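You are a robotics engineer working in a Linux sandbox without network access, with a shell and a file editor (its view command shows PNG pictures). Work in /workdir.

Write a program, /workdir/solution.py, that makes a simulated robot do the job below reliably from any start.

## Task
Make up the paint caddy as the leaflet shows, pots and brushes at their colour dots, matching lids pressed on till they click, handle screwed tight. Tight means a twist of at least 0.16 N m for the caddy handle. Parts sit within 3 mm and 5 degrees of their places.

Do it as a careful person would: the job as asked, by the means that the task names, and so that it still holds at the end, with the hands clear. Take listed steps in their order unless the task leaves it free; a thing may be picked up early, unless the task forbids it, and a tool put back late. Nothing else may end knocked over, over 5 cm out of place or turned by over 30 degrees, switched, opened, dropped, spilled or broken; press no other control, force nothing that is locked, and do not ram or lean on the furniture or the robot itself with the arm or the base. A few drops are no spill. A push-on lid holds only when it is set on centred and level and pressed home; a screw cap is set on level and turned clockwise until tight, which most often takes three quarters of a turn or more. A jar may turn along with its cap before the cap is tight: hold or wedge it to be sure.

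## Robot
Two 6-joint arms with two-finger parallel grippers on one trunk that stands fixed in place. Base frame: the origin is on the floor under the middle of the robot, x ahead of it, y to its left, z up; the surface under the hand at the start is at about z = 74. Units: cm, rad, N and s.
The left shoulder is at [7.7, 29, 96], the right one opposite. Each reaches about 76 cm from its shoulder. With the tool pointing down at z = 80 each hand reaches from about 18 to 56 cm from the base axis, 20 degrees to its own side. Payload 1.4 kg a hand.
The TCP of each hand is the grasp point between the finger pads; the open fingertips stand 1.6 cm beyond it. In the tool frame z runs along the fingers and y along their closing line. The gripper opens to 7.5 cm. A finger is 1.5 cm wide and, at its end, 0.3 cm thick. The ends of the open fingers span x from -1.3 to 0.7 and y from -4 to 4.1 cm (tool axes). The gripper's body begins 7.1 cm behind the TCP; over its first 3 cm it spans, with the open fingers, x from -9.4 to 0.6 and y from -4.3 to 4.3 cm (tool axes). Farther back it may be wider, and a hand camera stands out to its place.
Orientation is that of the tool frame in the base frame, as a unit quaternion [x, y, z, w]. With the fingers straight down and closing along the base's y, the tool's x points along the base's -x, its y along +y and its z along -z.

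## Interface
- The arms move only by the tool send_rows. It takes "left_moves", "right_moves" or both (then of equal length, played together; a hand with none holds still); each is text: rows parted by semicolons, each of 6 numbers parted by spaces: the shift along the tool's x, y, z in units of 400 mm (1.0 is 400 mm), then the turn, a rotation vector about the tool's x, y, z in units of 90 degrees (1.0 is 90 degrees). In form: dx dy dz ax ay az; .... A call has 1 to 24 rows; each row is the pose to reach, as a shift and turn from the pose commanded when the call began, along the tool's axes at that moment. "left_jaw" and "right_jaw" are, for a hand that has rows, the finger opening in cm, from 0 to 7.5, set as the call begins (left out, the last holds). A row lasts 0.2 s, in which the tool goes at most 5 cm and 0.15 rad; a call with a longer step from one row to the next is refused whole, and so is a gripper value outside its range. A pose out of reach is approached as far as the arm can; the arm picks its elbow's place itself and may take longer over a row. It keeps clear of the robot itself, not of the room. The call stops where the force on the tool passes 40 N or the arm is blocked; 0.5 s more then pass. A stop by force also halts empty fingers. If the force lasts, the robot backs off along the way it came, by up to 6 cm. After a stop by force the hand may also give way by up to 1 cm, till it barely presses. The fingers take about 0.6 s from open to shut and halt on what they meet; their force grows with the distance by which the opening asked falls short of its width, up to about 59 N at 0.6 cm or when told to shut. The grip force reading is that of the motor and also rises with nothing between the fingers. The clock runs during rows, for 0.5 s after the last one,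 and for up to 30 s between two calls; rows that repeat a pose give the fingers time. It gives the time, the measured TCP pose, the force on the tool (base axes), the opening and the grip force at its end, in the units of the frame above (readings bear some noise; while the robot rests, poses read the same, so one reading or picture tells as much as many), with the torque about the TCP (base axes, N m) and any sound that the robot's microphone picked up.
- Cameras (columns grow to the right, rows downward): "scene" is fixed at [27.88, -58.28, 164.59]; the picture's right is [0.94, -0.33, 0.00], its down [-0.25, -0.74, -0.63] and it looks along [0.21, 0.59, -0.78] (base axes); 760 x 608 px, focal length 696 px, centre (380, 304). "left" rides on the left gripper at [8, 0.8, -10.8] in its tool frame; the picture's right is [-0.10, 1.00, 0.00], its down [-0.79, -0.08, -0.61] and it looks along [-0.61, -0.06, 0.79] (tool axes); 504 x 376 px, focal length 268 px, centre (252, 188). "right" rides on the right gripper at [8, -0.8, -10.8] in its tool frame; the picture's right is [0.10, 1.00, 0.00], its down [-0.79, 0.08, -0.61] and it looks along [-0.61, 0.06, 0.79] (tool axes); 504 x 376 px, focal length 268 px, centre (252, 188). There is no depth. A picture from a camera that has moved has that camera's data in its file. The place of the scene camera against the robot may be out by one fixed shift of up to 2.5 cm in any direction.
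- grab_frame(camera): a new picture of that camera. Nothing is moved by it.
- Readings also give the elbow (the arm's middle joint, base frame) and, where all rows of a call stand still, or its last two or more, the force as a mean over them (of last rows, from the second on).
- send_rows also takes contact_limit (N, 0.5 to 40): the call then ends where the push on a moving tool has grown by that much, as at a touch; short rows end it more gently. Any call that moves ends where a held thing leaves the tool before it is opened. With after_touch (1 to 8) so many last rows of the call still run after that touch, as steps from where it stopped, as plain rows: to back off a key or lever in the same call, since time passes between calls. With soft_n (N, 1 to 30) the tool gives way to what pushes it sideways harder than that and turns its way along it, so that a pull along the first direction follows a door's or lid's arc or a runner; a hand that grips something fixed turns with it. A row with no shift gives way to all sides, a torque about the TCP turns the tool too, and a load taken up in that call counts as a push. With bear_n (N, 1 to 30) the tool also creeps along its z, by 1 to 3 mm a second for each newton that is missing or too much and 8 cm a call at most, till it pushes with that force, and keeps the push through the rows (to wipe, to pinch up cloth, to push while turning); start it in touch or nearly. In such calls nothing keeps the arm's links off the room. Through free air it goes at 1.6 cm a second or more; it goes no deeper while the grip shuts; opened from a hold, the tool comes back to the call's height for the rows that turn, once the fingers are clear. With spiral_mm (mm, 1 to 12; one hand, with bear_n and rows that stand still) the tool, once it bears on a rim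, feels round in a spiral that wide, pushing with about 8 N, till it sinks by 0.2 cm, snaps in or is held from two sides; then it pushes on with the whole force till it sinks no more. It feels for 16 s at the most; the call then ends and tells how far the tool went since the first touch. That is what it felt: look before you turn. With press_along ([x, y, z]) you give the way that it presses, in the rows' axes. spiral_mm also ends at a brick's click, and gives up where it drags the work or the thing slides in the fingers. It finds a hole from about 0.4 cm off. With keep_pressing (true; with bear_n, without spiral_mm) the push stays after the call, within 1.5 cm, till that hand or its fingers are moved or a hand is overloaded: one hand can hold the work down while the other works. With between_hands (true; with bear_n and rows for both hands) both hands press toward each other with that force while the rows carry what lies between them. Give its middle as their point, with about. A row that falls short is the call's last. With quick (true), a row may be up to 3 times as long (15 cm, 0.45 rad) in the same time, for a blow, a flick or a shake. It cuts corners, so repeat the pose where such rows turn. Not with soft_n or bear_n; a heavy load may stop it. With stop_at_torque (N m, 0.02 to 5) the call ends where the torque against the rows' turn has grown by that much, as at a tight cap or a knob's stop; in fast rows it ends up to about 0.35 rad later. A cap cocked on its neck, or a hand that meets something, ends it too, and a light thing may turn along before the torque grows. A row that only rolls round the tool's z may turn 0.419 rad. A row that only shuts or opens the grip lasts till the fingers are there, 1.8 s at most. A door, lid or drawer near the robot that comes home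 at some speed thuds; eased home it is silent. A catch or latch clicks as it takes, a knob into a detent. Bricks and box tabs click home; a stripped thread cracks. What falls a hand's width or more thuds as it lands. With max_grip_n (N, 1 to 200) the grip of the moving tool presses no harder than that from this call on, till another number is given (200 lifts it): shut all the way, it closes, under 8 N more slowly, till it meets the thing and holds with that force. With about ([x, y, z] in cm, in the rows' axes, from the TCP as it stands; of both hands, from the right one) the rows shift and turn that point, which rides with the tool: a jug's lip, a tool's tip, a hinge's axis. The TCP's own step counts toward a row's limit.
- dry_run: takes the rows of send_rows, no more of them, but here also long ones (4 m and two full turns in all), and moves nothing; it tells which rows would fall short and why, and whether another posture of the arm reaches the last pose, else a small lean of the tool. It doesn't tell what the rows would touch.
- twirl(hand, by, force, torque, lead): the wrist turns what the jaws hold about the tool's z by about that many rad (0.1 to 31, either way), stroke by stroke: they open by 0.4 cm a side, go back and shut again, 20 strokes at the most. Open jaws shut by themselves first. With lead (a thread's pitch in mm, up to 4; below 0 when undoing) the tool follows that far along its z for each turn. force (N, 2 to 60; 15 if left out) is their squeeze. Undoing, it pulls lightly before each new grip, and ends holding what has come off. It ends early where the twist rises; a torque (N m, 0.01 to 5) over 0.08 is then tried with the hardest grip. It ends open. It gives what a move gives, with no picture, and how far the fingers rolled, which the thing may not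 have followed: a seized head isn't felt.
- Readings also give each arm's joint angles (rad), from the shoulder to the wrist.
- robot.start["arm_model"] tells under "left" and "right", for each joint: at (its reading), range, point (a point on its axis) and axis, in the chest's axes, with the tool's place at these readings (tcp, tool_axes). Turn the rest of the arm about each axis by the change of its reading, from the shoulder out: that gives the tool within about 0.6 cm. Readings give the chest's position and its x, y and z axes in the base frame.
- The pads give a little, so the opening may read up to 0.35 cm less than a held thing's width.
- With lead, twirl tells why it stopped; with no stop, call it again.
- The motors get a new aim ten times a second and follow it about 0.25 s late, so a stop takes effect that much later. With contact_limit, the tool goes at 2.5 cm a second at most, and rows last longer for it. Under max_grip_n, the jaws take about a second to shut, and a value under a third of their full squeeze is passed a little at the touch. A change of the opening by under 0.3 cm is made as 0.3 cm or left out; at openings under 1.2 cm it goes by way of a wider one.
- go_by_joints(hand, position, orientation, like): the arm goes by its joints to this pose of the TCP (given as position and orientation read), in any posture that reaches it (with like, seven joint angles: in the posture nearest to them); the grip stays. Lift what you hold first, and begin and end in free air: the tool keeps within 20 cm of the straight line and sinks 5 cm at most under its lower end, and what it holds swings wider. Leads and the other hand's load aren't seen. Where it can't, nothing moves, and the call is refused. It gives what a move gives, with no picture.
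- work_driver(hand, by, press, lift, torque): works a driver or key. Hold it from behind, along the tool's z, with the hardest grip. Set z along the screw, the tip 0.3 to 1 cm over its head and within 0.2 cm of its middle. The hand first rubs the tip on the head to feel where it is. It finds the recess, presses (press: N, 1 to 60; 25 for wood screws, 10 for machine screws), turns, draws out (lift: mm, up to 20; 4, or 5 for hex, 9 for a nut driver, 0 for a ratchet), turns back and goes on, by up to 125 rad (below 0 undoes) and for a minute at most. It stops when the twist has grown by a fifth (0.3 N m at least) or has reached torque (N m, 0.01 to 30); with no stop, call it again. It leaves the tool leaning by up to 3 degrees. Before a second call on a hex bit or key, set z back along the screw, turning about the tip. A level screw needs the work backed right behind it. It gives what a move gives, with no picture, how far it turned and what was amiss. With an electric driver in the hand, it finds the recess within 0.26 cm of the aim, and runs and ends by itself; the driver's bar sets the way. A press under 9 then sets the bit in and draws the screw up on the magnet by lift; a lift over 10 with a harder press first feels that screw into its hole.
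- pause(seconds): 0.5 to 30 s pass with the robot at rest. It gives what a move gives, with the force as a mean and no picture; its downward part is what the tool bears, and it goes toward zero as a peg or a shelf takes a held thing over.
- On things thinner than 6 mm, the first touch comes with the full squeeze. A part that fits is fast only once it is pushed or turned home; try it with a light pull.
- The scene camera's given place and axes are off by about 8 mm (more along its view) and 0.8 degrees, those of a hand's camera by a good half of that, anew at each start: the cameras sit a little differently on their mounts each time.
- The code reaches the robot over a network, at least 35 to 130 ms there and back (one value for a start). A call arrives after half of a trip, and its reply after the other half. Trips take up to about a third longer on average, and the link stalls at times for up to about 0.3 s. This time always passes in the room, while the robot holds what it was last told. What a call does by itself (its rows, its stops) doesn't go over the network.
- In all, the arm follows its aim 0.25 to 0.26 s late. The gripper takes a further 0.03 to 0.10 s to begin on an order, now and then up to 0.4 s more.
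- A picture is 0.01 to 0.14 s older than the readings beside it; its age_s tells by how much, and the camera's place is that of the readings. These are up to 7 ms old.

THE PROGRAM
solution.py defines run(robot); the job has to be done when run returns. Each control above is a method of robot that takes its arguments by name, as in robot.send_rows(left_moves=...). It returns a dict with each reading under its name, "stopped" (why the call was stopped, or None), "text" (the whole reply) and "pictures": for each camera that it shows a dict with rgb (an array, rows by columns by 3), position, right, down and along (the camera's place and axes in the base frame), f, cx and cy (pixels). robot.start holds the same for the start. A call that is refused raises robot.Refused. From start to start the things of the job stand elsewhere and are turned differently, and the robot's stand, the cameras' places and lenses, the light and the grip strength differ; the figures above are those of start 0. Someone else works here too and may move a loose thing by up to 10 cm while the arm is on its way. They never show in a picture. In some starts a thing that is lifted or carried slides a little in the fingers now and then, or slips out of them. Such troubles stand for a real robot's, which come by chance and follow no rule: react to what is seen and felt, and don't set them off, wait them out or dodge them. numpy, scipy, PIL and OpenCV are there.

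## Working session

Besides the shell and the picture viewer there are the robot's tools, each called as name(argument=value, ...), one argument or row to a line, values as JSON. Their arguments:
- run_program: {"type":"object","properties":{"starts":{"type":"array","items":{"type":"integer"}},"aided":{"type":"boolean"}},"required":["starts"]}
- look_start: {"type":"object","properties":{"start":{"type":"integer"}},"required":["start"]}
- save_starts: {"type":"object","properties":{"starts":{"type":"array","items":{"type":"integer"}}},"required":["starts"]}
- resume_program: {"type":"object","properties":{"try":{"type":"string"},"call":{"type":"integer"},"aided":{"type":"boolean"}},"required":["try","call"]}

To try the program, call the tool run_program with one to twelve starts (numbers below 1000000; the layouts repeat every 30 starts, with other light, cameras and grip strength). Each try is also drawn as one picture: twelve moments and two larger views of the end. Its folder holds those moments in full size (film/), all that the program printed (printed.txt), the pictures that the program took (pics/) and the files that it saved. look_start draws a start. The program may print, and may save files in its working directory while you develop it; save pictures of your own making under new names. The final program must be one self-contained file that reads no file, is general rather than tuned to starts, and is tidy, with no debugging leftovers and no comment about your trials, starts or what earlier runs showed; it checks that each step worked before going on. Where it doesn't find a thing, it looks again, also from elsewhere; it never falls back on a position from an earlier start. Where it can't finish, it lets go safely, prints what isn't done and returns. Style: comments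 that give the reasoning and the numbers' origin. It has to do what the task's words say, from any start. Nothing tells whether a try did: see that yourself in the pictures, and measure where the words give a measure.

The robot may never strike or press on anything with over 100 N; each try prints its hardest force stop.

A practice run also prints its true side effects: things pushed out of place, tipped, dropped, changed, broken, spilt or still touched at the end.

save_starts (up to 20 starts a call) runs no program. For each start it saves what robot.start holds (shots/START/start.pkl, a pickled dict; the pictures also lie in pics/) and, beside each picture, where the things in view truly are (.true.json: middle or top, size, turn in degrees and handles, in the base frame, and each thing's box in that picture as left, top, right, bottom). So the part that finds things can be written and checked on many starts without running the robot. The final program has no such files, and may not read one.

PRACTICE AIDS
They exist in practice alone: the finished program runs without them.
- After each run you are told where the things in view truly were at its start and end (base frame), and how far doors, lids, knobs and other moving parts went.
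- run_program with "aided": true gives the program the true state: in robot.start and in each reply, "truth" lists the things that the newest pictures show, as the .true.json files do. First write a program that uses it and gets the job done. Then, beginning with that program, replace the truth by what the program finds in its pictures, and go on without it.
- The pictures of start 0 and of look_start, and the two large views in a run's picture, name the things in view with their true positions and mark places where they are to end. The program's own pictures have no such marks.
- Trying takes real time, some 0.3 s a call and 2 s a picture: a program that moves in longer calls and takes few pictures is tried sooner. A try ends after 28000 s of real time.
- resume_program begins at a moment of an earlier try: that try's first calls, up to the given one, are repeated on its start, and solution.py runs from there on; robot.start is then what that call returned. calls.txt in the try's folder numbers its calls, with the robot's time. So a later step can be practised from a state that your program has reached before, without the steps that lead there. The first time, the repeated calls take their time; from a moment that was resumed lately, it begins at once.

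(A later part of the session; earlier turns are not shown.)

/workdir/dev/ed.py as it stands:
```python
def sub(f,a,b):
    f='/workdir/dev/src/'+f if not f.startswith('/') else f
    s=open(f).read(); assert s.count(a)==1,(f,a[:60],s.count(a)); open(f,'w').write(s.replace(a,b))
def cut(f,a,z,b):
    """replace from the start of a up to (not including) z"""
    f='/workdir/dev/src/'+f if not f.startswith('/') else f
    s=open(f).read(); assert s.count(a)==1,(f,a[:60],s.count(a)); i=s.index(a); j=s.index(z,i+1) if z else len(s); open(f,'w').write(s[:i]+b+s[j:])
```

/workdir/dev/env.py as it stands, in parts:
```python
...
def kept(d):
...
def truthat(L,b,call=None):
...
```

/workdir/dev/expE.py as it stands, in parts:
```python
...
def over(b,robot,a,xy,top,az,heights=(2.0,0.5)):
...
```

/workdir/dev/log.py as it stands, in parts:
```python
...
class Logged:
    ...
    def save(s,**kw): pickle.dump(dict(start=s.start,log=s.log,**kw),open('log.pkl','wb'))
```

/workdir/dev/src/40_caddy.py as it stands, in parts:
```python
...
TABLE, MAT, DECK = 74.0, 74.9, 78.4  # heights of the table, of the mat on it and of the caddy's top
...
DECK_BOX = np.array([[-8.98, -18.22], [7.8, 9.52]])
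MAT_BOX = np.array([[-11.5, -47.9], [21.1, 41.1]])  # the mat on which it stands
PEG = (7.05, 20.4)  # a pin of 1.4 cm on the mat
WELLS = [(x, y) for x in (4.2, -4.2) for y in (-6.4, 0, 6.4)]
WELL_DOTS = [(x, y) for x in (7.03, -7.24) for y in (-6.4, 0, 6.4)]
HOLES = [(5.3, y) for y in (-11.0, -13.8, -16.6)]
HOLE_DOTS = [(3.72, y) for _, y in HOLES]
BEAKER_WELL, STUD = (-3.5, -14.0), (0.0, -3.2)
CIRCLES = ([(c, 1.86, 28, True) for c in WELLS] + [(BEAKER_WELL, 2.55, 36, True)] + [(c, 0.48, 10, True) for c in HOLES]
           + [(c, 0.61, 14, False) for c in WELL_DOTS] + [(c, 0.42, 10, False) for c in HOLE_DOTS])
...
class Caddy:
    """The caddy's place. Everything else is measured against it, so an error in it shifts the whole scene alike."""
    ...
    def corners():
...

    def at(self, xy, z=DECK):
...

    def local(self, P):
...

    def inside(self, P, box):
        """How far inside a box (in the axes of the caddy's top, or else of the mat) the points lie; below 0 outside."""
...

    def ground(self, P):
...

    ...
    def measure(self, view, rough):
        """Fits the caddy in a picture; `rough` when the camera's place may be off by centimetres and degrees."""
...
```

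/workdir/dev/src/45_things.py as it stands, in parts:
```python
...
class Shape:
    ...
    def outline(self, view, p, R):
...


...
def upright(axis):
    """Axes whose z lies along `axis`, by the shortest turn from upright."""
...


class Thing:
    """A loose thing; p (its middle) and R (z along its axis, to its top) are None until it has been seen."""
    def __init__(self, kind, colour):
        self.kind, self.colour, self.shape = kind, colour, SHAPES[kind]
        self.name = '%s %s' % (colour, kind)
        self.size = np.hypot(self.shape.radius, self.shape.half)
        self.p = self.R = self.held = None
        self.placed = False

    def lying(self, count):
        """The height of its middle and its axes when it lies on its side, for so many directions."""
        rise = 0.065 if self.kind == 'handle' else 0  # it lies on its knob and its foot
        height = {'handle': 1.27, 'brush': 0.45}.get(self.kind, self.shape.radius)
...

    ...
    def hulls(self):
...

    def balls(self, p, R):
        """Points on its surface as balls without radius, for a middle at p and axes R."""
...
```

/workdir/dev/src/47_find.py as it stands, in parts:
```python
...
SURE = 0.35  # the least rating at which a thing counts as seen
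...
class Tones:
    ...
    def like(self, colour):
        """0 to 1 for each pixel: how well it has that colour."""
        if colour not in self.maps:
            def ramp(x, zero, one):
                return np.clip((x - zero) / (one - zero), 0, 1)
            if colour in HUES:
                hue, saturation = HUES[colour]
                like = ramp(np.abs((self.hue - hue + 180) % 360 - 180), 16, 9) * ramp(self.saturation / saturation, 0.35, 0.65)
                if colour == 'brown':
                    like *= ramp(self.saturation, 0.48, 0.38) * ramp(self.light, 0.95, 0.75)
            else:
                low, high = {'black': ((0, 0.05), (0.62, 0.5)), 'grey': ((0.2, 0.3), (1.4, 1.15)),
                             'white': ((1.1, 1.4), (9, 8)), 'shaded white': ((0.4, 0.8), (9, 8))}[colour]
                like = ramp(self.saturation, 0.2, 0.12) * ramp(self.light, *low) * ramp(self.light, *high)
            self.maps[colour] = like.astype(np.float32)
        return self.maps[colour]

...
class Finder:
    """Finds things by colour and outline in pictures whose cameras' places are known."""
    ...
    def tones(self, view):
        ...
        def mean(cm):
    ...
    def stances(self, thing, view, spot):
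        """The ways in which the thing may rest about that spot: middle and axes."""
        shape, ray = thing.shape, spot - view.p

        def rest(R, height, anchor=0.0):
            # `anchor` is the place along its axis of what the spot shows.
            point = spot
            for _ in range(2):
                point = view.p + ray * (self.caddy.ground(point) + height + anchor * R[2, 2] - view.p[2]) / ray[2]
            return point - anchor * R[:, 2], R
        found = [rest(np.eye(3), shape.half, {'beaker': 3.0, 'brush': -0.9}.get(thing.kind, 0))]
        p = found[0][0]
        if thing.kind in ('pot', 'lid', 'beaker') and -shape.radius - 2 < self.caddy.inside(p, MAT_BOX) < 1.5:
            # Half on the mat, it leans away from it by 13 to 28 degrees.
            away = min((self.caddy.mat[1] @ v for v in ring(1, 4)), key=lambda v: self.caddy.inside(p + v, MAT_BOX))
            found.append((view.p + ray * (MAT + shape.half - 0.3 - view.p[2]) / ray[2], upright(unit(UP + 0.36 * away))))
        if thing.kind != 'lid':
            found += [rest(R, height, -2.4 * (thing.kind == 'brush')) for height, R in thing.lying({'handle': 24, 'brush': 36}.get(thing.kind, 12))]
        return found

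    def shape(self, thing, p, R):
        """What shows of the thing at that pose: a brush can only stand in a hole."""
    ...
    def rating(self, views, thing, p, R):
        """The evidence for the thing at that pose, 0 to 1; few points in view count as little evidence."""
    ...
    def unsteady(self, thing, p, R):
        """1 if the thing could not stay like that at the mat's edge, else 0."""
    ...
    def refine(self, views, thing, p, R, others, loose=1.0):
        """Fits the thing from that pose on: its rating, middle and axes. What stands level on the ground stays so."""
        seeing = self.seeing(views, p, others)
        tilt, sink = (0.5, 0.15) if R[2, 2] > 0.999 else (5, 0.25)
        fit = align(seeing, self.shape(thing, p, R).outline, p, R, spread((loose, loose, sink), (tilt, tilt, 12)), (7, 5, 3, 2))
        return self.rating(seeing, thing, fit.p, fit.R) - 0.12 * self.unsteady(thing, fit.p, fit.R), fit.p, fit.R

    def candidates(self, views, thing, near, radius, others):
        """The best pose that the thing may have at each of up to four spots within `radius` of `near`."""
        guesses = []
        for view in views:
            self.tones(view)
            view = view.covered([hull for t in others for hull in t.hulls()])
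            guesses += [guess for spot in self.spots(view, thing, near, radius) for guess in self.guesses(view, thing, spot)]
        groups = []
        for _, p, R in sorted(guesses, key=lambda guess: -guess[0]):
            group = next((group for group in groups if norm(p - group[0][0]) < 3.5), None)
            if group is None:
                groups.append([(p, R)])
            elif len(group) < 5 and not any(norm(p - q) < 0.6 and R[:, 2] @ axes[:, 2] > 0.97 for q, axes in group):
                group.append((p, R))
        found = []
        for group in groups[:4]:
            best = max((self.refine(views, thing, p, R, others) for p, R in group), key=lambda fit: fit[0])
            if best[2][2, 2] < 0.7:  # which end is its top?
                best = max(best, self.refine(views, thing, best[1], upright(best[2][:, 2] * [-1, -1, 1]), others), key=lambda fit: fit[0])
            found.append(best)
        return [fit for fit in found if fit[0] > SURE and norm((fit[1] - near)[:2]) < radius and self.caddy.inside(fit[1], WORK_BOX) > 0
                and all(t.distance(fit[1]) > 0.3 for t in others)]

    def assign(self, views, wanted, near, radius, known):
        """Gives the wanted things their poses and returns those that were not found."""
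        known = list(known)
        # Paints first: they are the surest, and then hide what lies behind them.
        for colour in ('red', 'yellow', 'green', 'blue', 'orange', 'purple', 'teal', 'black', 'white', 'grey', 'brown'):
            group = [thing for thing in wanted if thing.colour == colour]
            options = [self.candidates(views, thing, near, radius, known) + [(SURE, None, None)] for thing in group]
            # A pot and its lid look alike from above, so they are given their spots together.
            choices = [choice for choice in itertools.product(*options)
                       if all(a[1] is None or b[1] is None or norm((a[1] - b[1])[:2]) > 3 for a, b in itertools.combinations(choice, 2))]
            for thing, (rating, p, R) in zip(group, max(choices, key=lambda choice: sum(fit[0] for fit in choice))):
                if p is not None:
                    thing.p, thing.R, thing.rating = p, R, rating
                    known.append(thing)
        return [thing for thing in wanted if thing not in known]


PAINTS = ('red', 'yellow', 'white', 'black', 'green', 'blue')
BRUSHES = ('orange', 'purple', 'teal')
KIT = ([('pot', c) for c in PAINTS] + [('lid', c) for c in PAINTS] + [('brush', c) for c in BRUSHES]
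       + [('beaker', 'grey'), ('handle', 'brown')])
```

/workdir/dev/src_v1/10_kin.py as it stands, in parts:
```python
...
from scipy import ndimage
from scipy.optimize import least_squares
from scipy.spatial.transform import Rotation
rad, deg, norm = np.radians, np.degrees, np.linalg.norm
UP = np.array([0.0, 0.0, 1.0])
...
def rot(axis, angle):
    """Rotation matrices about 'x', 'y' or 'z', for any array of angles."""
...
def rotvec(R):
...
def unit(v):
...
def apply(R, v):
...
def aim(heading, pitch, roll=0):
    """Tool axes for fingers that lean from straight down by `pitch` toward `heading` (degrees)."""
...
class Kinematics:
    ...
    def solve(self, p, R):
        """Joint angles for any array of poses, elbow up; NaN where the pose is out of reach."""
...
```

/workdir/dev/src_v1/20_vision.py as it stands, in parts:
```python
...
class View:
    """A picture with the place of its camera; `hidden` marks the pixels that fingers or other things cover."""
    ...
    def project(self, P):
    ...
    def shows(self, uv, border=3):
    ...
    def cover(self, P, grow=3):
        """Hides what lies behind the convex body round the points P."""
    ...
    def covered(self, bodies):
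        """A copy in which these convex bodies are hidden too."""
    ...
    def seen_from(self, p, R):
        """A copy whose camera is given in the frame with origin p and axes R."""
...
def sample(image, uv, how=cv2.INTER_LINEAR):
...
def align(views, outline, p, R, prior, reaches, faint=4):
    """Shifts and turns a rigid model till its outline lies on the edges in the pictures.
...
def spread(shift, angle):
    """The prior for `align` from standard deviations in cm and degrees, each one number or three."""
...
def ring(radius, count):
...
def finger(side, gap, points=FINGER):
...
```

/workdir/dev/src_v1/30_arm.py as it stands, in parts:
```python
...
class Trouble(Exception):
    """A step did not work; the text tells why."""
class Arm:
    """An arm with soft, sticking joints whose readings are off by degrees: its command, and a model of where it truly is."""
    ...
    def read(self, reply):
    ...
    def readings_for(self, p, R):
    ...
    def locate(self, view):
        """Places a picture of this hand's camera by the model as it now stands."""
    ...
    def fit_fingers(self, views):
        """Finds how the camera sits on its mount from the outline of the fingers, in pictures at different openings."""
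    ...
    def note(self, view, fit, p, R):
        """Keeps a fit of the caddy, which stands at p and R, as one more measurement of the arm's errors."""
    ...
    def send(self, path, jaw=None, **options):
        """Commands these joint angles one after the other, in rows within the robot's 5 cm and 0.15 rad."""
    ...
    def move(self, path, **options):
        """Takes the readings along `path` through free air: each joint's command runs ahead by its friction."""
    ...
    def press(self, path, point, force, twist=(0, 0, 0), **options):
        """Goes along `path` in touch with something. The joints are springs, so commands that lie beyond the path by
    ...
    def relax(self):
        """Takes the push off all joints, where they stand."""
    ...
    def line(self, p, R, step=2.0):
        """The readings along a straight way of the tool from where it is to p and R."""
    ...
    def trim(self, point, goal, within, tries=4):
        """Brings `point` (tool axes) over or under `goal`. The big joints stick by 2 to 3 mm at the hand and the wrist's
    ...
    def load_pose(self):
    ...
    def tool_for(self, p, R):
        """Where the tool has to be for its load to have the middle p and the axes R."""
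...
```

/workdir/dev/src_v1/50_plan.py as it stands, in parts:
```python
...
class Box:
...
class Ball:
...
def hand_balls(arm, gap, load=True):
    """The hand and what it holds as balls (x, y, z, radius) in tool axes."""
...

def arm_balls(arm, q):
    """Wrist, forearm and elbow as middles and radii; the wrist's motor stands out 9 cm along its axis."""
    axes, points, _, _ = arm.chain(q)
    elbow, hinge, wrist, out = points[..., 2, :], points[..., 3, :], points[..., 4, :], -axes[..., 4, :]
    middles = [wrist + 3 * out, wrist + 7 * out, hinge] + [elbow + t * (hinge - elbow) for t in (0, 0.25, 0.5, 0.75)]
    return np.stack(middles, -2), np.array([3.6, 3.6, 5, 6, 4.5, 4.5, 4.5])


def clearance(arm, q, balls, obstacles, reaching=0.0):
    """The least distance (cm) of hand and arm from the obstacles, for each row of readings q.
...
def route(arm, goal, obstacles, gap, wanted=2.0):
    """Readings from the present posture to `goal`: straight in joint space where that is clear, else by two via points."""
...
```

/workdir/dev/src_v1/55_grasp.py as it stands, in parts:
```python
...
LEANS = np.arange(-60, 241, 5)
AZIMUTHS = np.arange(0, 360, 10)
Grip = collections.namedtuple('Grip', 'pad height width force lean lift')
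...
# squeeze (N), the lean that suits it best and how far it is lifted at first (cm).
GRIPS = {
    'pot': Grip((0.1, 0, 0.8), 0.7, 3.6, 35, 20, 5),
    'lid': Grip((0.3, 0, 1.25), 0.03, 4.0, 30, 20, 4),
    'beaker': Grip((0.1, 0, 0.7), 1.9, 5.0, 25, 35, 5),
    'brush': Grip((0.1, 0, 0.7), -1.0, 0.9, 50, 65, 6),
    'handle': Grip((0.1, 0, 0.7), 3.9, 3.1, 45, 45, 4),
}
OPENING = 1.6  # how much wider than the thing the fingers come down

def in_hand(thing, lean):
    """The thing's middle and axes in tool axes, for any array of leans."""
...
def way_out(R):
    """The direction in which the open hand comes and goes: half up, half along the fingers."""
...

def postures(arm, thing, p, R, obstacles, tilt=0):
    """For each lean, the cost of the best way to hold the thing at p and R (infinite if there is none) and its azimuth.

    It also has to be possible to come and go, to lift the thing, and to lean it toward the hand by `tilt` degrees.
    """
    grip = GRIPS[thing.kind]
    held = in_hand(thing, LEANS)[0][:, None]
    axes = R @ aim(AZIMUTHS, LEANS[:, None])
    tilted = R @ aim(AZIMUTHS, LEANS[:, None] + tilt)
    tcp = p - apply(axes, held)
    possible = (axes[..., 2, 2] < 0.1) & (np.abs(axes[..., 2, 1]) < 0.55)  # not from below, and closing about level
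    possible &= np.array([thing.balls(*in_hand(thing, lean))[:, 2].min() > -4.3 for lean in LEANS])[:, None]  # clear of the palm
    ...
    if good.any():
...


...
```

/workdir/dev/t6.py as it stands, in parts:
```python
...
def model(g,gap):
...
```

```bash
cd /workdir/dev; export OMP_NUM_THREADS=1; python t34.py "[(30,('pot','black')),(42,('pot','yellow')),(30,('pot','green')),(40,('pot','black'))]"; cat > t36.py <<'E'
from env import *
for d in sorted(glob.glob('/workdir/runs/016*')):
    L,b,V=kept(d); T=truthat(L,b); o=[];w=[]
    for v in V:
        v.arm.locate(v); t=b.finder.tones(v)
        for P,l in ((T['brush','orange']['p']+np.linspace(-4,1,6)[:,None]*UP,o),(np.array([b.caddy.at((x,y)) for x in (-1.5,1.5) for y in (-8,-6,0,3,6)]),w)):
            uv=v.project(P); k=v.shows(uv)&(norm(P-v.p,axis=1)<45)
            if k.any(): l+=list(np.c_[sample(t.hue,uv[k]),sample(t.saturation,uv[k]),sample(t.light,uv[k])])
    print(d[-2:],np.percentile(o,(20,50,80),0).T.ravel(),np.percentile(w,(10,50,90),0).T.ravel())
E
python t36.py
```

```text
30 ('pot', 'black') [55.53 47.02 77.  ] 0 inside mat 6.5 [('0.62', array([55.88, 47.57, 76.33]), array([0.83, 0.55, 0.07]))]
   from truth 0.6217387983834837 [55.57 47.17 76.79] [-0.01 -0.01  1.  ]
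42 ('pot', 'yellow') [38.95 28.82 76.1 ] 0 inside mat -2.3 [('0.75', array([39.43, 28.87, 76.08]), array([-0.27, -0.01,  0.96]))]
   from truth 0.7158508678699391 [39.1  28.86 76.03] [0.01 0.01 1.  ]
30 ('pot', 'green') [29.1  39.62 76.1 ] 0 inside mat -15.7 [('0.59', array([29.03, 39.61, 76.  ]), array([-0.01, -0.  ,  1.  ]))]
   from truth 0.6023737386778384 [29.03 39.62 75.99] [-0.01 -0.    1.  ]
40 ('pot', 'black') [52.34 54.68 77.  ] 0 inside mat 2.2 [('0.59', array([52.3 , 54.68, 76.88]), array([-0.01, -0.  ,  1.  ]))]
   from truth 0.6066763179146523 [52.28 54.65 76.94] [-0.01 -0.    1.  ]
30 [50.92 52.25 52.95  0.5   0.54  0.57  0.75  0.8   0.84] [56.84 57.93 58.79  0.23  0.25  0.27  1.    1.11  1.2 ]
32 [50.5  52.04 53.17  0.49  0.53  0.56  0.76  0.8   0.83] [56.7  58.07 58.92  0.23  0.25  0.27  0.96  1.07  1.18]
33 [50.67 52.21 53.12  0.51  0.56  0.58  0.77  0.81  0.83] [56.03 57.38 58.53  0.24  0.25  0.27  1.    1.11  1.21]
34 [50.73 52.24 52.89  0.49  0.54  0.57  0.75  0.77  0.83] [56.52 57.81 58.82  0.23  0.25  0.27  0.95  1.07  1.18]
35 [50.91 52.16 52.84  0.51  0.54  0.56  0.73  0.76  0.83] [57.09 57.98 58.71  0.23  0.25  0.27  1.    1.1   1.19]
38 [50.68 52.   53.28  0.49  0.54  0.57  0.72  0.75  0.81] [56.92 57.7  58.37  0.23  0.25  0.27  1.01  1.1   1.2 ]
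39 [51.41 52.56 53.23  0.5   0.54  0.56  0.78  0.81  0.85] [56.81 57.96 58.93  0.23  0.25  0.27  0.98  1.09  1.23]
40 [50.95 52.11 53.02  0.5   0.54  0.56  0.75  0.79  0.82] [56.63 57.85 58.8   0.23  0.25  0.27  0.99  1.11  1.22]
41 [50.51 52.1  52.85  0.49  0.53  0.57  0.7   0.76  0.81] [56.52 57.81 58.39  0.23  0.25  0.27  0.96  1.07  1.19]
42 [51.48 52.22 52.69  0.52  0.56  0.57  0.77  0.8   0.83] [56.77 58.02 58.83  0.23  0.25  0.27  1.01  1.11  1.21]
44 [50.99 52.22 53.25  0.48  0.52  0.56  0.74  0.79  0.82] [56.76 57.9  58.66  0.23  0.24  0.27  0.98  1.09  1.18]
50 [51.71 52.96 53.5   0.52  0.56  0.57  0.78  0.81  0.83] [57.2  58.05 58.97  0.23  0.25  0.27  1.    1.09  1.19]
```

View /workdir/v/m.png

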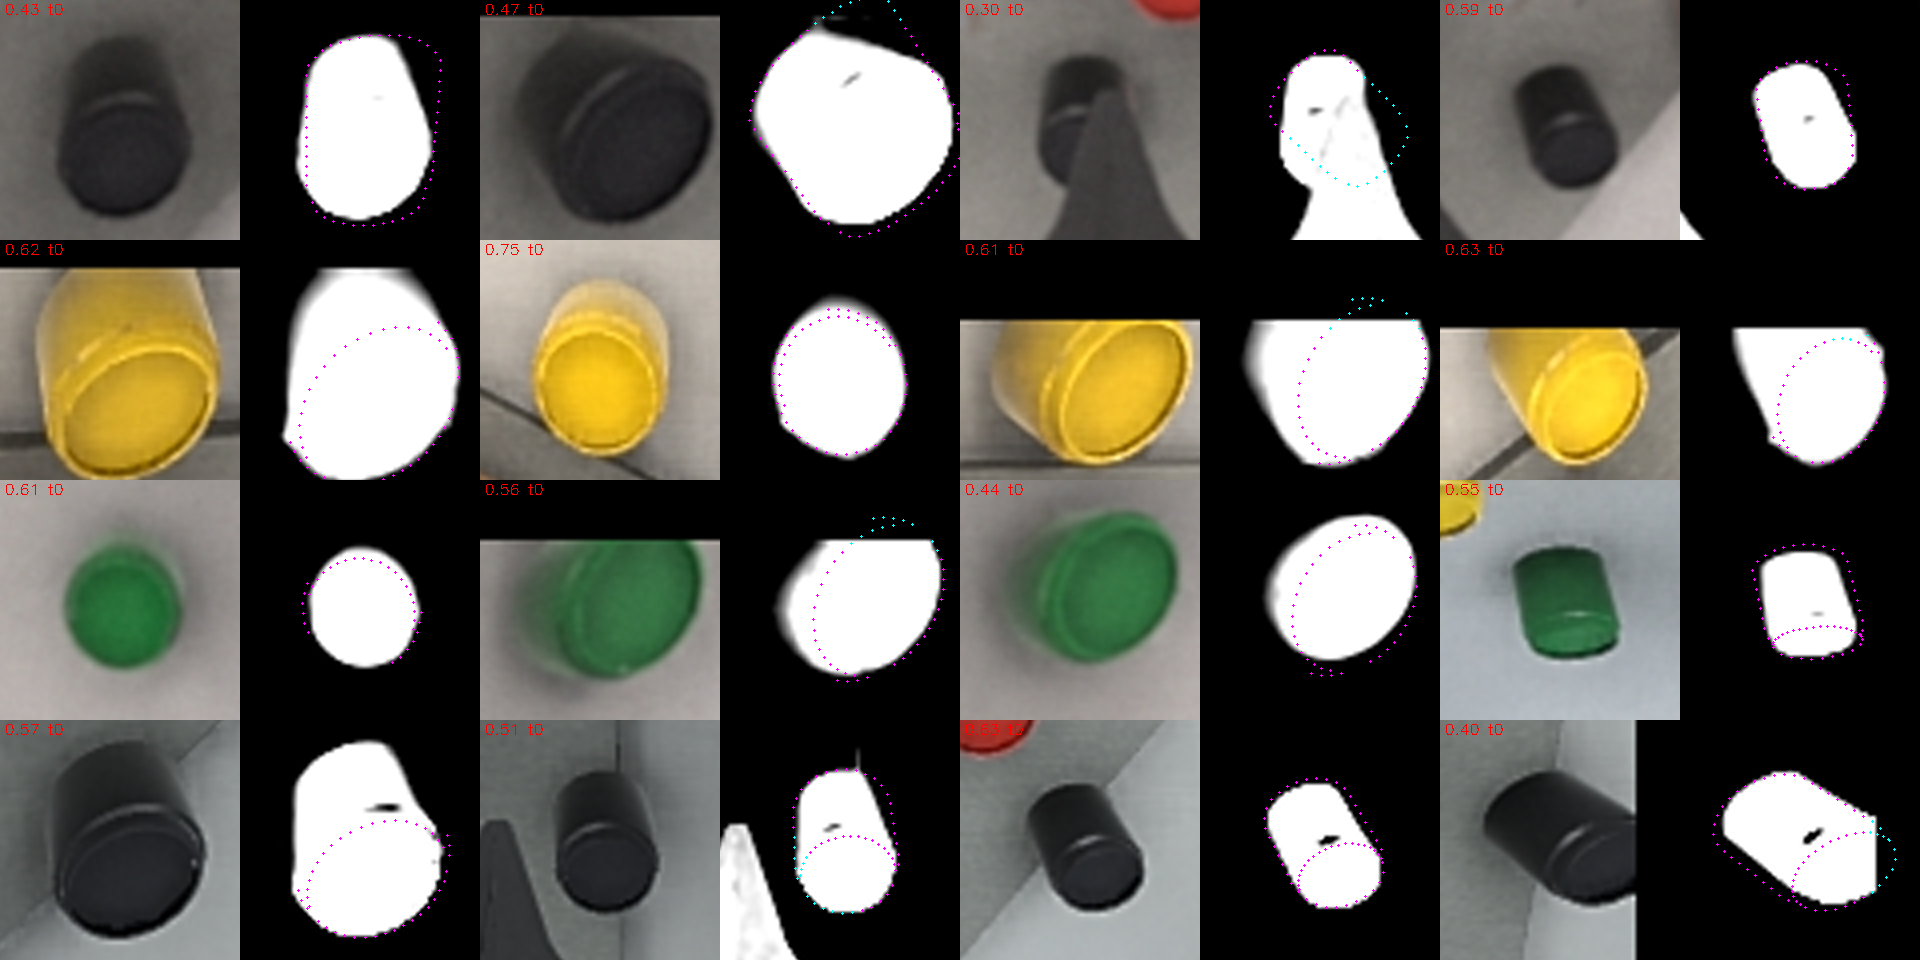

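```bash
cd /workdir/dev; export OMP_NUM_THREADS=1; cat > e1.py <<'E'
from ed import *
sub('47_find.py',"""                if colour == 'brown':
""","""                if colour == 'orange':  # the caddy has nearly that hue, at a saturation of 0.25
                    like *= ramp(self.saturation, 0.3, 0.4)
                if colour == 'brown':
""")
cut('47_find.py',"        return self.rating(seeing, thing, fit.p, fit.R) - 0.12","    def candidates",'''        # The share of edges found within a pixel tells stances apart more sharply than the rating does.
        score = self.rating(seeing, thing, fit.p, fit.R) * (0.65 + 0.5 * fit.matched / (fit.visible + 1))
        return score + 0.04 * (R[2, 2] > 0.999) - 0.12 * self.unsteady(thing, fit.p, fit.R), fit.p, fit.R

''')
sub('47_find.py',"its rating, middle and axes.","its score, middle and axes.")
sub('47_find.py','''            if best[2][2, 2] < 0.7:  # which end is its top?
                best = max(best, self.refine(views, thing, best[1], upright(best[2][:, 2] * [-1, -1, 1]), others), key=lambda fit: fit[0])
            found.append(best)
''','''            _, p, R = best
            rivals = [(p, upright(R[:, 2] * [-1, -1, 1]))] if R[2, 2] < 0.7 else []  # which end is its top?
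            if thing.kind in ('pot', 'lid') and R[2, 2] < 0.99:
                rivals += [(np.r_[q[:2], self.caddy.ground(q) + thing.shape.half], np.eye(3)) for q in (p, p + R[:, 2] * thing.shape.half)]
            found.append(max([best] + [self.refine(views, thing, *rival, others) for rival in rivals], key=lambda fit: fit[0]))
''')
E
python e1.py && (python t32.py '016*' > /tmp/t32.txt 2>&1 &) ; cat t21.py t22.py truths.py; sed -n 1,200p /workdir/runs/015_start21/out.txt | cut -c1-170 | awk 'NR<32 || NR%6==0' | head -60
```

```text
from fitshape import *
S=[];E=[]
for d in ('011_start0','011_start1','012_start0'):
    L,b,V=kept(d); off=[t for t in (L['start']['truth']) if t['name']=='orange paintbrush'][0]['centre'][1]
    for i,v in enumerate(V):
        if v.load and v.load[0]=='pot' and v.gap>3 and v.arm.side=='left':
            t=[t for t in L['log'][v.call-1]['r']['truth'] if t['name']==v.load[1]+' paint pot']
            if not t: continue
            p=b.caddy.p+b.caddy.R@(np.array(t[0]['centre'])-ORG-[0,off,0]); h=v.load[2]
            v.arm.locate(v); pm=v.tool[0]+v.tool[1]@h[0]; Rm=v.tool[1]@h[1]
            print(d,i,v.load[1],'true-model (tool)',(p-pm)@v.tool[1],'tilt',t[0]['tilt'],'%.1f'%deg(np.arccos(Rm[2,2])))
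            v.hidden*=0
            if v.load[1] not in('white','black'): S.append(([v],p,Rm))
x,poses=fitshape(S,lambda x:Shape([[(x[0],-2.1),(x[1],-1.85),(x[2],x[3])],[(x[4],x[3]),(x[4],x[5])]]),[1.65,1.78,1.78,1.4,1.6,2.1],.1,3,(6,4,3,2,2,2))
from env import *
for d in ('013_start0','012_start0'):
    L=pickle.load(open('../runs/'+d+'/log.pkl','rb')); a=Arm(Rb(L['start']),'right'); p,R=a.kin.pose(a.q); out=[]
    for l in L['log']:
        if l['call']=='go_by_joints': p,R=np.array(l['kw']['position']),Rotation.from_quat(l['kw']['orientation']).as_matrix()
        if 'right_position' not in l['r']: continue
        a.read(l['r'])
        if 'right_moves' in l['kw']:
            r=np.array(l['kw']['right_moves'].split(';')[-1].split(),float); p,R=p+R@r[:3]*40,R@turn(r[3:]*np.pi/2)
            q=a.kin.solve(p,R); pa,Ra=a.kin.pose(a.q)
            if norm(p-pa)>4: print(d,deg(a.q).round(0),(q-a.q),'lag %.1f %.2f'%(norm(p-pa),norm(rotvec(R@Ra.T))),l['r']['right_force'],(l['r']['stopped'] or '')[:50])
import json,glob
def truth(s):
    T={}
    for f in glob.glob(f'/workdir/shots/{s}/pics/*.true.json'):
        for t in json.load(open(f))['things']: T[t['name']]=t
    return T
if __name__=='__main__':
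  for s in range(30):
    T=truth(s)
    print(s,' '.join(n.replace(' paint pot','P').replace(' pot lid','L').replace(' paintbrush','B').replace('rinse ','').replace('caddy ','')[-4:][-1]+':'+','.join('%.0f'%v for v in t['centre'][:2])+('/%d'%t['tilt'] if t['tilt'] else '')+('@%d'%t['yaw'] if 'handle' in n or t['tilt']>60 else '') for n,t in sorted(T.items(),key=lambda a:a[0].split()[-1]) if 'brush' not in n or 'orange' in n))
handle 0.5050588986512876 [60.68 35.19 76.43] [0.61 0.79 0.08]
brown handle plan 8.2 left 115 40 300 [27. 19. 75.]
  pre 61 96 [ 0.02 -0.29 -0.09] rating 0.23
  at [-0.08 -0.08  0.3 ]
  gap 2.97 41.5
  held 69 93 [-0.37 -0.01  0.04] [-1.   4.   0.3]
  held 72 96 [0.27 0.03 0.76] [  0.5 -11.1   0.5]
  down [-0.05  0.01  0.27]
brown handle plan 3.8 left 55 0 340 True
  pre 100 141 [-0.38  0.46  0.03] rating 0.47
  at [0.   0.   0.07]
  gap 3.0 40.2
  held 98 120 [ 0.13 -0.02 -0.2 ] [ 0.3 -2.5 -0.3]
  held 101 117 [ 0.32 -0.01  0.35] [-0.1 11.6  0.5]
  held 106 133 [-0.41 -0.   -0.21] [ 0.3 -7.2  0.1]
  TRUE ('handle', 'brown') [0.1  0.05 8.4 ] tilt 1 yaw 159.0 [81.4, 92.2]
  foot [-0.52  0.12  1.83] [ 0.5  5.1 -0.4] mid [-0.03  0.09  8.51]
  held 95 117 [0.39 0.01 0.18] [-0.2  6.9 -0.2]
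  held 114 145 [-0.32 -0.   -0.32] [ -0.1 -13.3  -0.4]
  TRUE ('handle', 'brown') [0.1  0.05 8.4 ] tilt 1 yaw 159.0 [81.4, 92.2]
  foot [ 0.48 -0.06  0.6 ] [-0.4 -6.4  0.6] mid [-0.11  0.02  7.27]
  over [-0.06  0.01  0.44] [ 0.2 -0.1  0. ] [ 1. -0. -2.] [0.03 0.06 0.08]
  in [0.17 0.06 0.08] [ 0.1 -0.2 -0. ] [-0.  0.  7.] [ 0.11  0.2  -0.01]
  TRUE ('handle', 'brown') [0.1  0.05 8.4 ] tilt 1 yaw 159.0 [81.4, 92.2]
  in [ 0.57 -0.12 -0.02] [ 0.1 -1.4 -0.1] [-1.  1.  8.] [0.12 0.24 0.  ]
  TRUE ('handle', 'brown') [0.1  0.05 8.4 ] tilt 1 yaw 159.0 [81.4, 92.2]
  in [ 0.84 -0.09 -0.09] [ 0.1 -1.9 -0.1] [-1. -0.  7.] [0.08 0.09 0.02]
  TRUE ('handle', 'brown') [0.1  0.05 8.4 ] tilt 1 yaw 159.0 [81.4, 92.2]
range 410.0 260.0 340
  turn 15.0 325.0 [ 0.3  -0.12 -0.07] [  0.1  -0.9 -14.5] [-6.  1.  2.] [-0.09 -0.14  0.11] lag -0.5 
  turn 30.0 310.0 [-0.3   0.29 -0.91] [  0.2   1.  -29. ] [-6. -0.  1.] [ 0.   -0.11  0.1 ] lag -1.0 
  turn 80.0 360.0 [ 0.09  0.04 -1.02] [-0.1 -0.3 21.1] [ 5. -4.  3.] [-0.1   0.02  0.13] lag -1.1 
  TRUE ('handle', 'brown') [0.1  0.05 8.4 ] tilt 1 yaw 159.0 [81.4, 92.2]
  turn 240.0 300.0 [ 0.02  0.09 -1.17] [ -0.2   0.3 -39. ] [-7.  2.  4.] [-0.05  0.01  0.11] lag -1.0 
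  turn 310.0 330.0 [ 0.06  0.06 -1.18] [-0.1  0.2 -8.7] [-7.  2.  3.] [-0.18 -0.07  0.14] lag -1.3 
  turn 380.0 360.0 [ 0.17  0.08 -1.14] [-0.1 -0.6 20.9] [ 7. -4.  2.] [0.05 0.12 0.17] lag -0.9 
  TRUE ('handle', 'brown') [0.1  0.05 8.4 ] tilt 1 yaw 159.0 [81.4, 92.2]
  turn 540.0 300.0 [-0.07  0.21 -1.35] [ -0.1   0.7 -38.9] [-8.  2.  3.] [ 0.05 -0.08  0.09] lag -1.1 
  turn 610.0 330.0 [-0.08  0.07 -1.46] [-0.2  0.1 -8.8] [-6.  3.  3.] [-0.15  0.05  0.16] lag -1.2 
  turn 680.0 360.0 [ 0.05  0.04 -1.56] [-0.2  0.  21.1] [ 5. -4.  2.] [-0.02 -0.04  0.15] lag -1.1 
  TRUE ('handle', 'brown') [0.1  0.05 8.4 ] tilt 1 yaw 159.0 [81.4, 92.2]
  turn 840.0 300.0 [-0.12  0.19 -1.78] [ -0.1   0.5 -38.6] [-7.  1.  4.] [-0.03  0.03  0.12] lag -1.4 
  turn 910.0 330.0 [ 0.03  0.07 -1.98] [-0.1 -0.  -9.1] [-6.  2.  5.] [-0.03  0.02  0.17] lag -0.9 
  turn 980.0 360.0 [ 0.08  0.08 -2.13] [-0.1 -0.2 21.2] [ 4. -4.  2.] [-0.16  0.06  0.14] lag -1.2 
  TRUE ('handle', 'brown') [0.1  0.05 8.4 ] tilt 1 yaw 159.0 [81.4, 92.2]
  turn 1140.0 300.0 [-0.06  0.16 -2.35] [ -0.4   0.4 -39.1] [-7.  2.  4.] [0.03 0.01 0.12] lag -0.9 
  turn 1210.0 330.0 [ 0.05  0.1  -2.29] [-0.2  0.2 -9.1] [-7.  2.  4.] [-0.05 -0.12  0.16] lag -0.9 
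  turn 1280.0 360.0 [ 0.14  0.08 -2.33] [-0.2 -0.2 20.9] [ 6. -4.  2.] [-0.01  0.05  0.14] lag -0.9 
  TRUE ('handle', 'brown') [0.1  0.05 8.4 ] tilt 1 yaw 159.0 [81.4, 92.2]
```

```bash
cd /workdir/dev; export OMP_NUM_THREADS=1; cat /tmp/t32.txt; cat > e1.py <<'E'
from ed import *
sub('10_kin.py','from scipy.optimize import least_squares','from scipy.optimize import least_squares, linear_sum_assignment')
sub('45_things.py','''        self.p = self.R = self.held = None
        self.placed = False
''','''        self.p = self.R = self.held = None
        self.lost = True  # p, if any, is only where it was last
        self.views = []  # the pictures that show it at p
        self.barren = []  # spots where it seemed to be and was not
        self.home, self.placed = None, False  # its place on the caddy's top, and whether it is there
''')
sub('45_things.py','''SUNK = ''','''SEAT = {'pot': 78.4, 'lid': 80.5, 'beaker': 79.6, 'brush': 84.0, 'handle': 83.75}  # heights of their middles when in place
SUNK = ''')
sub('47_find.py','''        if thing.kind != 'lid':
            found +=''','''        if self.caddy.inside(p, DECK_BOX) > -2:
            found.append(rest(np.eye(3), SEAT[thing.kind] - DECK, anchor))
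        if thing.kind != 'lid':
            found +=''')
sub('47_find.py','''        found = [rest(np.eye(3), shape.half, {'beaker': 3.0, 'brush': -0.9}.get(thing.kind, 0))]
''','''        anchor = {'beaker': 3.0, 'brush': -0.9}.get(thing.kind, 0)
        found = [rest(np.eye(3), shape.half, anchor)]
''')
sub('47_find.py',"and all(t.distance(fit[1]) > 0.3 for t in others)]","and all(t.distance(fit[1]) > 0.15 for t in others) and all(norm(fit[1] - spot) > 1.5 for spot in thing.barren)]")
sub('47_find.py','def assign(self, views, wanted, near, radius, known):','def assign(self, views, wanted, near, radius, known, sure=SURE):')
sub('47_find.py','+ [(SURE, None, None)] for','+ [(sure, None, None)] for')
sub('47_find.py',"thing.p, thing.R, thing.rating = p, R, rating\n","thing.p, thing.R, thing.lost, thing.views = p, R, False, self.seeing(views, p, known)\n                    if DEBUG: print('  found', thing.name, '%.2f' % rating, self.caddy.local(p), R[:, 2]); thing.rating = rating\n")
cut('55_grasp.py',"GRIPS = {","OPENING","""GRIPS = {
    'pot': Grip((0.1, 0, 0.8), 0.7, 3.6, 35, 20, 5),
    'lid': Grip((0.3, 0, 1.25), 0.03, 4.0, 30, 20, 4),
    'beaker': Grip((0.1, 0, 0.7), 1.9, 5.0, 25, 35, 5),
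    'brush': Grip((0.1, 0, 0.7), 0.0, 0.9, 50, 65, 6),
    'handle': Grip((0.1, 0, 0.7), 4.1, 3.1, 45, 40, 4),
}
""")
cut('55_grasp.py',"def postures(",None,'''def postures(arm, thing, p, R, held, obstacles, tilt=0):
    """The cost of holding the thing at p and R, for each way `held` in the hand and each azimuth; infinite where it can't be.

    It also has to be possible to come and go, to lift the thing, and to lean it toward the hand by `tilt` degrees.
    """
    grip = GRIPS[thing.kind]
    spun, back = R @ rot('z', rad(AZIMUTHS)), np.swapaxes(held[1], -1, -2)[:, None]
    axes, tilted = spun @ back, spun @ rot('y', -rad(tilt)) @ back
    tcp = p - apply(axes, held[0][:, None])
    possible = (axes[..., 2, 2] < 0.1) & (np.abs(axes[..., 2, 1]) < 0.55)  # not from below, and closing about level
    tcp, axes, tilted = tcp[possible], axes[possible], tilted[possible]
    q = arm.readings_for(np.stack([tcp, tcp + 2 * way_out(axes), tcp + 5 * way_out(axes), tcp + grip.lift * UP, tcp + 2.5 * UP]),
                         np.stack([axes] * 4 + [tilted]))
    margin = arm.kin.margin(q).min(0)
    room, good = np.zeros(len(tcp)), margin > 0.05
    if good.any():
        room[good] = clearance(arm, q[:, good], hand_balls(arm, grip.width + OPENING, False), obstacles, 1.1).min(0)
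    cost = np.full(possible.shape, np.inf)
    # The arm's model is best near the middle of the wrist's range, and a level closing line slips least.
    cost[possible] = np.where(good & (room > 0.4), 3 * np.maximum(1 - margin / 0.22, 0) ** 2 + 4 * np.maximum(1 - room / 1.4, 0) ** 2
                              + (q[0, :, 4] / 0.9) ** 2 + (q[0, :, 5] / 2) ** 2 + (axes[:, 2, 1] / 0.4) ** 2, np.inf)
    return cost


Hop = collections.namedtuple('Hop', 'arm lean azimuth rest')  # `rest` is None if the thing goes straight to its place
REGRASP = 3.0  # the cost of setting a thing down on the way
TILTS = {'pot': 10, 'beaker': 10}  # degrees by which these lean as they enter their wells


def plan(arms, thing, goal, obstacles, rests, failures=0, aside=False):
    """The first hop of the cheapest way to the pose `goal`, or None; rests() gives the poses where it may be set down.

    After failures the costs are shuffled a little, so that another way is tried. With `aside` it must go to a rest first.
    """
    leans = np.array([lean for lean in LEANS if thing.balls(*in_hand(thing, lean))[:, 2].min() > -4.3])  # clear of the palm
    held = in_hand(thing, leans)
    liking = ((leans - GRIPS[thing.kind].lean) / 30) ** 2  # for the last hop, which has to be exact
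    first = np.array([postures(arm, thing, thing.p, thing.R, held, obstacles) for arm in arms])
    first += np.random.default_rng(failures).uniform(0, min(failures, 3), first.shape)
    if not np.isfinite(first).any():
        return None
    stops = [(thing.p, thing.R), goal]
    cost = [first.min(-1), [postures(arm, thing, *goal, held, obstacles, TILTS.get(thing.kind, 0)).min(-1) + liking for arm in arms]]
    for more in (None, rests)[aside:]:
        if more:
            stops += more()
            cost += [[postures(arm, thing, *stop, held, obstacles).min(-1) for arm in arms] for stop in stops[2:]]
        hops = (np.array(cost)[:, None] + np.array(cost)[None]).reshape(len(stops), len(stops), -1)
        places = np.array([stop[0] for stop in stops])
        steps = hops.min(-1) + REGRASP + 0.02 * norm(places[:, None] - places, axis=-1)
        left = np.where(np.arange(len(stops)) == 1, 0, np.inf)  # the cost from each stop to the goal
        for _ in range(3):
            left = np.minimum(left, (steps + left).min(1))
        total = steps[0] + left
        total[:1 + aside] = np.inf
        if total.min() < 2 * REGRASP + 1.5 or more and np.isfinite(total.min()):
            stop = total.argmin()
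            side, i = np.unravel_index(hops[0, stop].argmin(), first.shape[:2])
            if DEBUG: print(thing.name, 'plan %.1f' % total.min(), arms[side].side, leans[i], AZIMUTHS[first[side, i].argmin()], stop == 1 or (stops[stop][0].round(0), stops[stop][1][:, 2]))
            return Hop(arms[side], leans[i], AZIMUTHS[first[side, i].argmin()], None if stop == 1 else stops[stop])
    return None
''')
sub('50_plan.py','''def arm_balls(arm, q):''','''def hand_hulls(arm):
    """The fingers, the body and the camera of a hand as convex bodies."""
    p, R = arm.pose()
    body = [(x, y, z) for x in (0.6, -9.4) for y in (-4.3, 4.3) for z in (-4.7, -19)]
    camera = [(x, y, z) for x in (0, 10) for y in (-2.6, 2.6) for z in (-9.5, -14)]
    return [p + np.array(part) @ R.T for part in (finger(-1, arm.gap), finger(1, arm.gap), body, camera)]


def arm_balls(arm, q):''')
E
python e1.py
cat > src/70_bench.py <<'E'


# ---------------------------------------------------------------- the work place

class Bench:
    """What is known of the work place, and the arms' ways through it."""

    def __init__(self, robot):
        self.robot = robot
        self.arms = {side: Arm(robot, side) for side in ('left', 'right')}
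        self.things = {(kind, colour): Thing(kind, colour) for kind, colour in KIT}
        self.caddy = self.finder = None
        self.rack = []
        self.surveyed = False

    def other(self, arm):
        return self.arms['left' if arm.side == 'right' else 'right']

    # -- what is in the way

    def fixtures(self):
        # The robot's own shelf reaches to x = 15 and z = 91.
        found = [Box(np.zeros(3), np.eye(3), (-20, -45, 60), (16, 45, 92))]
        if self.caddy:
            caddy, (p, R) = self.caddy, self.caddy.mat
            found.append(Box(caddy.p, caddy.R, (*DECK_BOX[0], -4), (*DECK_BOX[1], 0), ground=True))
            found.append(Box(p, R, (*MAT_BOX[0], -6), (*MAT_BOX[1], MAT - DECK), ground=True))
            found.append(Box(p, R, (22, -50, -4), (40, 50, 40)))  # the leaflet's stand behind the mat
            found += [Ball(caddy.at(STUD, DECK + 0.8), 0.5), Ball(p + R @ np.r_[PEG, MAT + 0.9 - DECK], 0.45)]
        if not self.surveyed:  # anything as tall as a brush may stand anywhere
            found.append(Box(np.zeros(3), np.eye(3), (18, -80, 60), (90, 80, MAT + 17)))
        return found + self.rack

    def standing(self, but=()):
        """The things that have been seen and are in no hand."""
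        return [thing for thing in self.things.values() if thing.p is not None and thing.held is None and thing not in but]

    def known(self, but=()):
        return [thing for thing in self.standing(but) if not thing.lost]

    def loads(self):
        for arm in self.arms.values():
            if arm.load:
                arm.load.p, arm.load.R = arm.load_pose()
        return [arm.load for arm in self.arms.values() if arm.load]

    def other_arm(self, arm):
        other = self.other(arm)
        p, R = other.pose()
        hand = [Ball(p + R @ b[:3], b[3]) for b in np.array([(-1, 0, -1, 4.5), (-4, 0, -8, 8), (-4, 0, -15, 5), (8, 0, -12, 3)])]
        return hand + [Ball(middle, radius + 1) for middle, radius in zip(*arm_balls(other, other.q))]

    def obstacles(self, arm):
        return self.other_arm(arm) + self.fixtures() + self.standing() + [load for load in self.loads() if load is not arm.load]

    def travel(self, arm, goal, jaw=None):
        arm.move(route(arm, goal, self.obstacles(arm), max(jaw or 0, arm.gap)), jaw=jaw)

    def park(self, arm):
        """Draws the arm back to its own side, clear of the other's work and of the table."""
        side = np.sign(arm.kin.base[1])
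        goal = arm.kin.solve(arm.kin.base + [24, 16 * side, 5], aim(35 * side, 5))
        if np.abs(goal - arm.q).max() > 0.1:
            self.travel(arm, goal)

    # -- looking

    def viewpoint(self, arm, target, distance, slope, swing=0, roll=0, hiding=()):
        """Readings at which the camera sees `target` in the free half of its picture, from about that distance, that
        many degrees off the vertical and that far round from the line to the shoulder."""
        radial = deg(np.arctan2(*(target - arm.kin.base)[1::-1]))
        grid = np.array(list(itertools.product(range(-60, 61, 15), range(-30, 41, 6), (-10, 0, 10), (0.85, 1, 1.15, 1.35, 1.6))))
        sight = unit(arm.mount[1] @ [0, -0.2, 1])  # 11 degrees above the picture's middle, as the fingers fill the bottom
        R = aim(radial + swing + grid[:, 0], slope - deg(np.arccos(sight[2])) + grid[:, 1], roll + grid[:, 2])
        q = arm.readings_for(target - R @ arm.mount[0] - (R @ sight) * distance * grid[:, 3:], R)
        cost = (grid[:, 0] / 30) ** 2 + (grid[:, 1] / 14) ** 2 + (grid[:, 2] / 15) ** 2 + (np.log(grid[:, 3]) / 0.22) ** 2
        rays = target - (R @ sight)[:, None] * np.arange(1.5, 0.8 * distance, 0.7)[:, None]
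        open_view = np.min([o.distance(rays).min(1) for o in hiding] + [np.ones(len(q))], 0) > 0.4
        order = [i for i in np.argsort(cost) if open_view[i] and arm.kin.margin(q[i]) >= 0.06]
        obstacles = self.obstacles(arm)
        for i in range(0, min(len(order), 400), 40):
            some = q[order[i:i + 40]]
            clear = clearance(arm, some, hand_balls(arm, 7.5), obstacles) > 2.5
            if clear.any():
                return some[clear][0]
        raise Trouble('no place to look from')

    def look(self, arm, rough=False):
        """A picture; where it shows the caddy, it also refines the arm's model and tells if the caddy has been shifted."""
        view = arm.look()
        self.loads()
        for hull in hand_hulls(self.other(arm)):
            if ((hull - view.p) @ view.R[:, 2]).min() > 1:
                view.cover(hull)
        view.caddy = self.caddy
        if not self.caddy:
            return view
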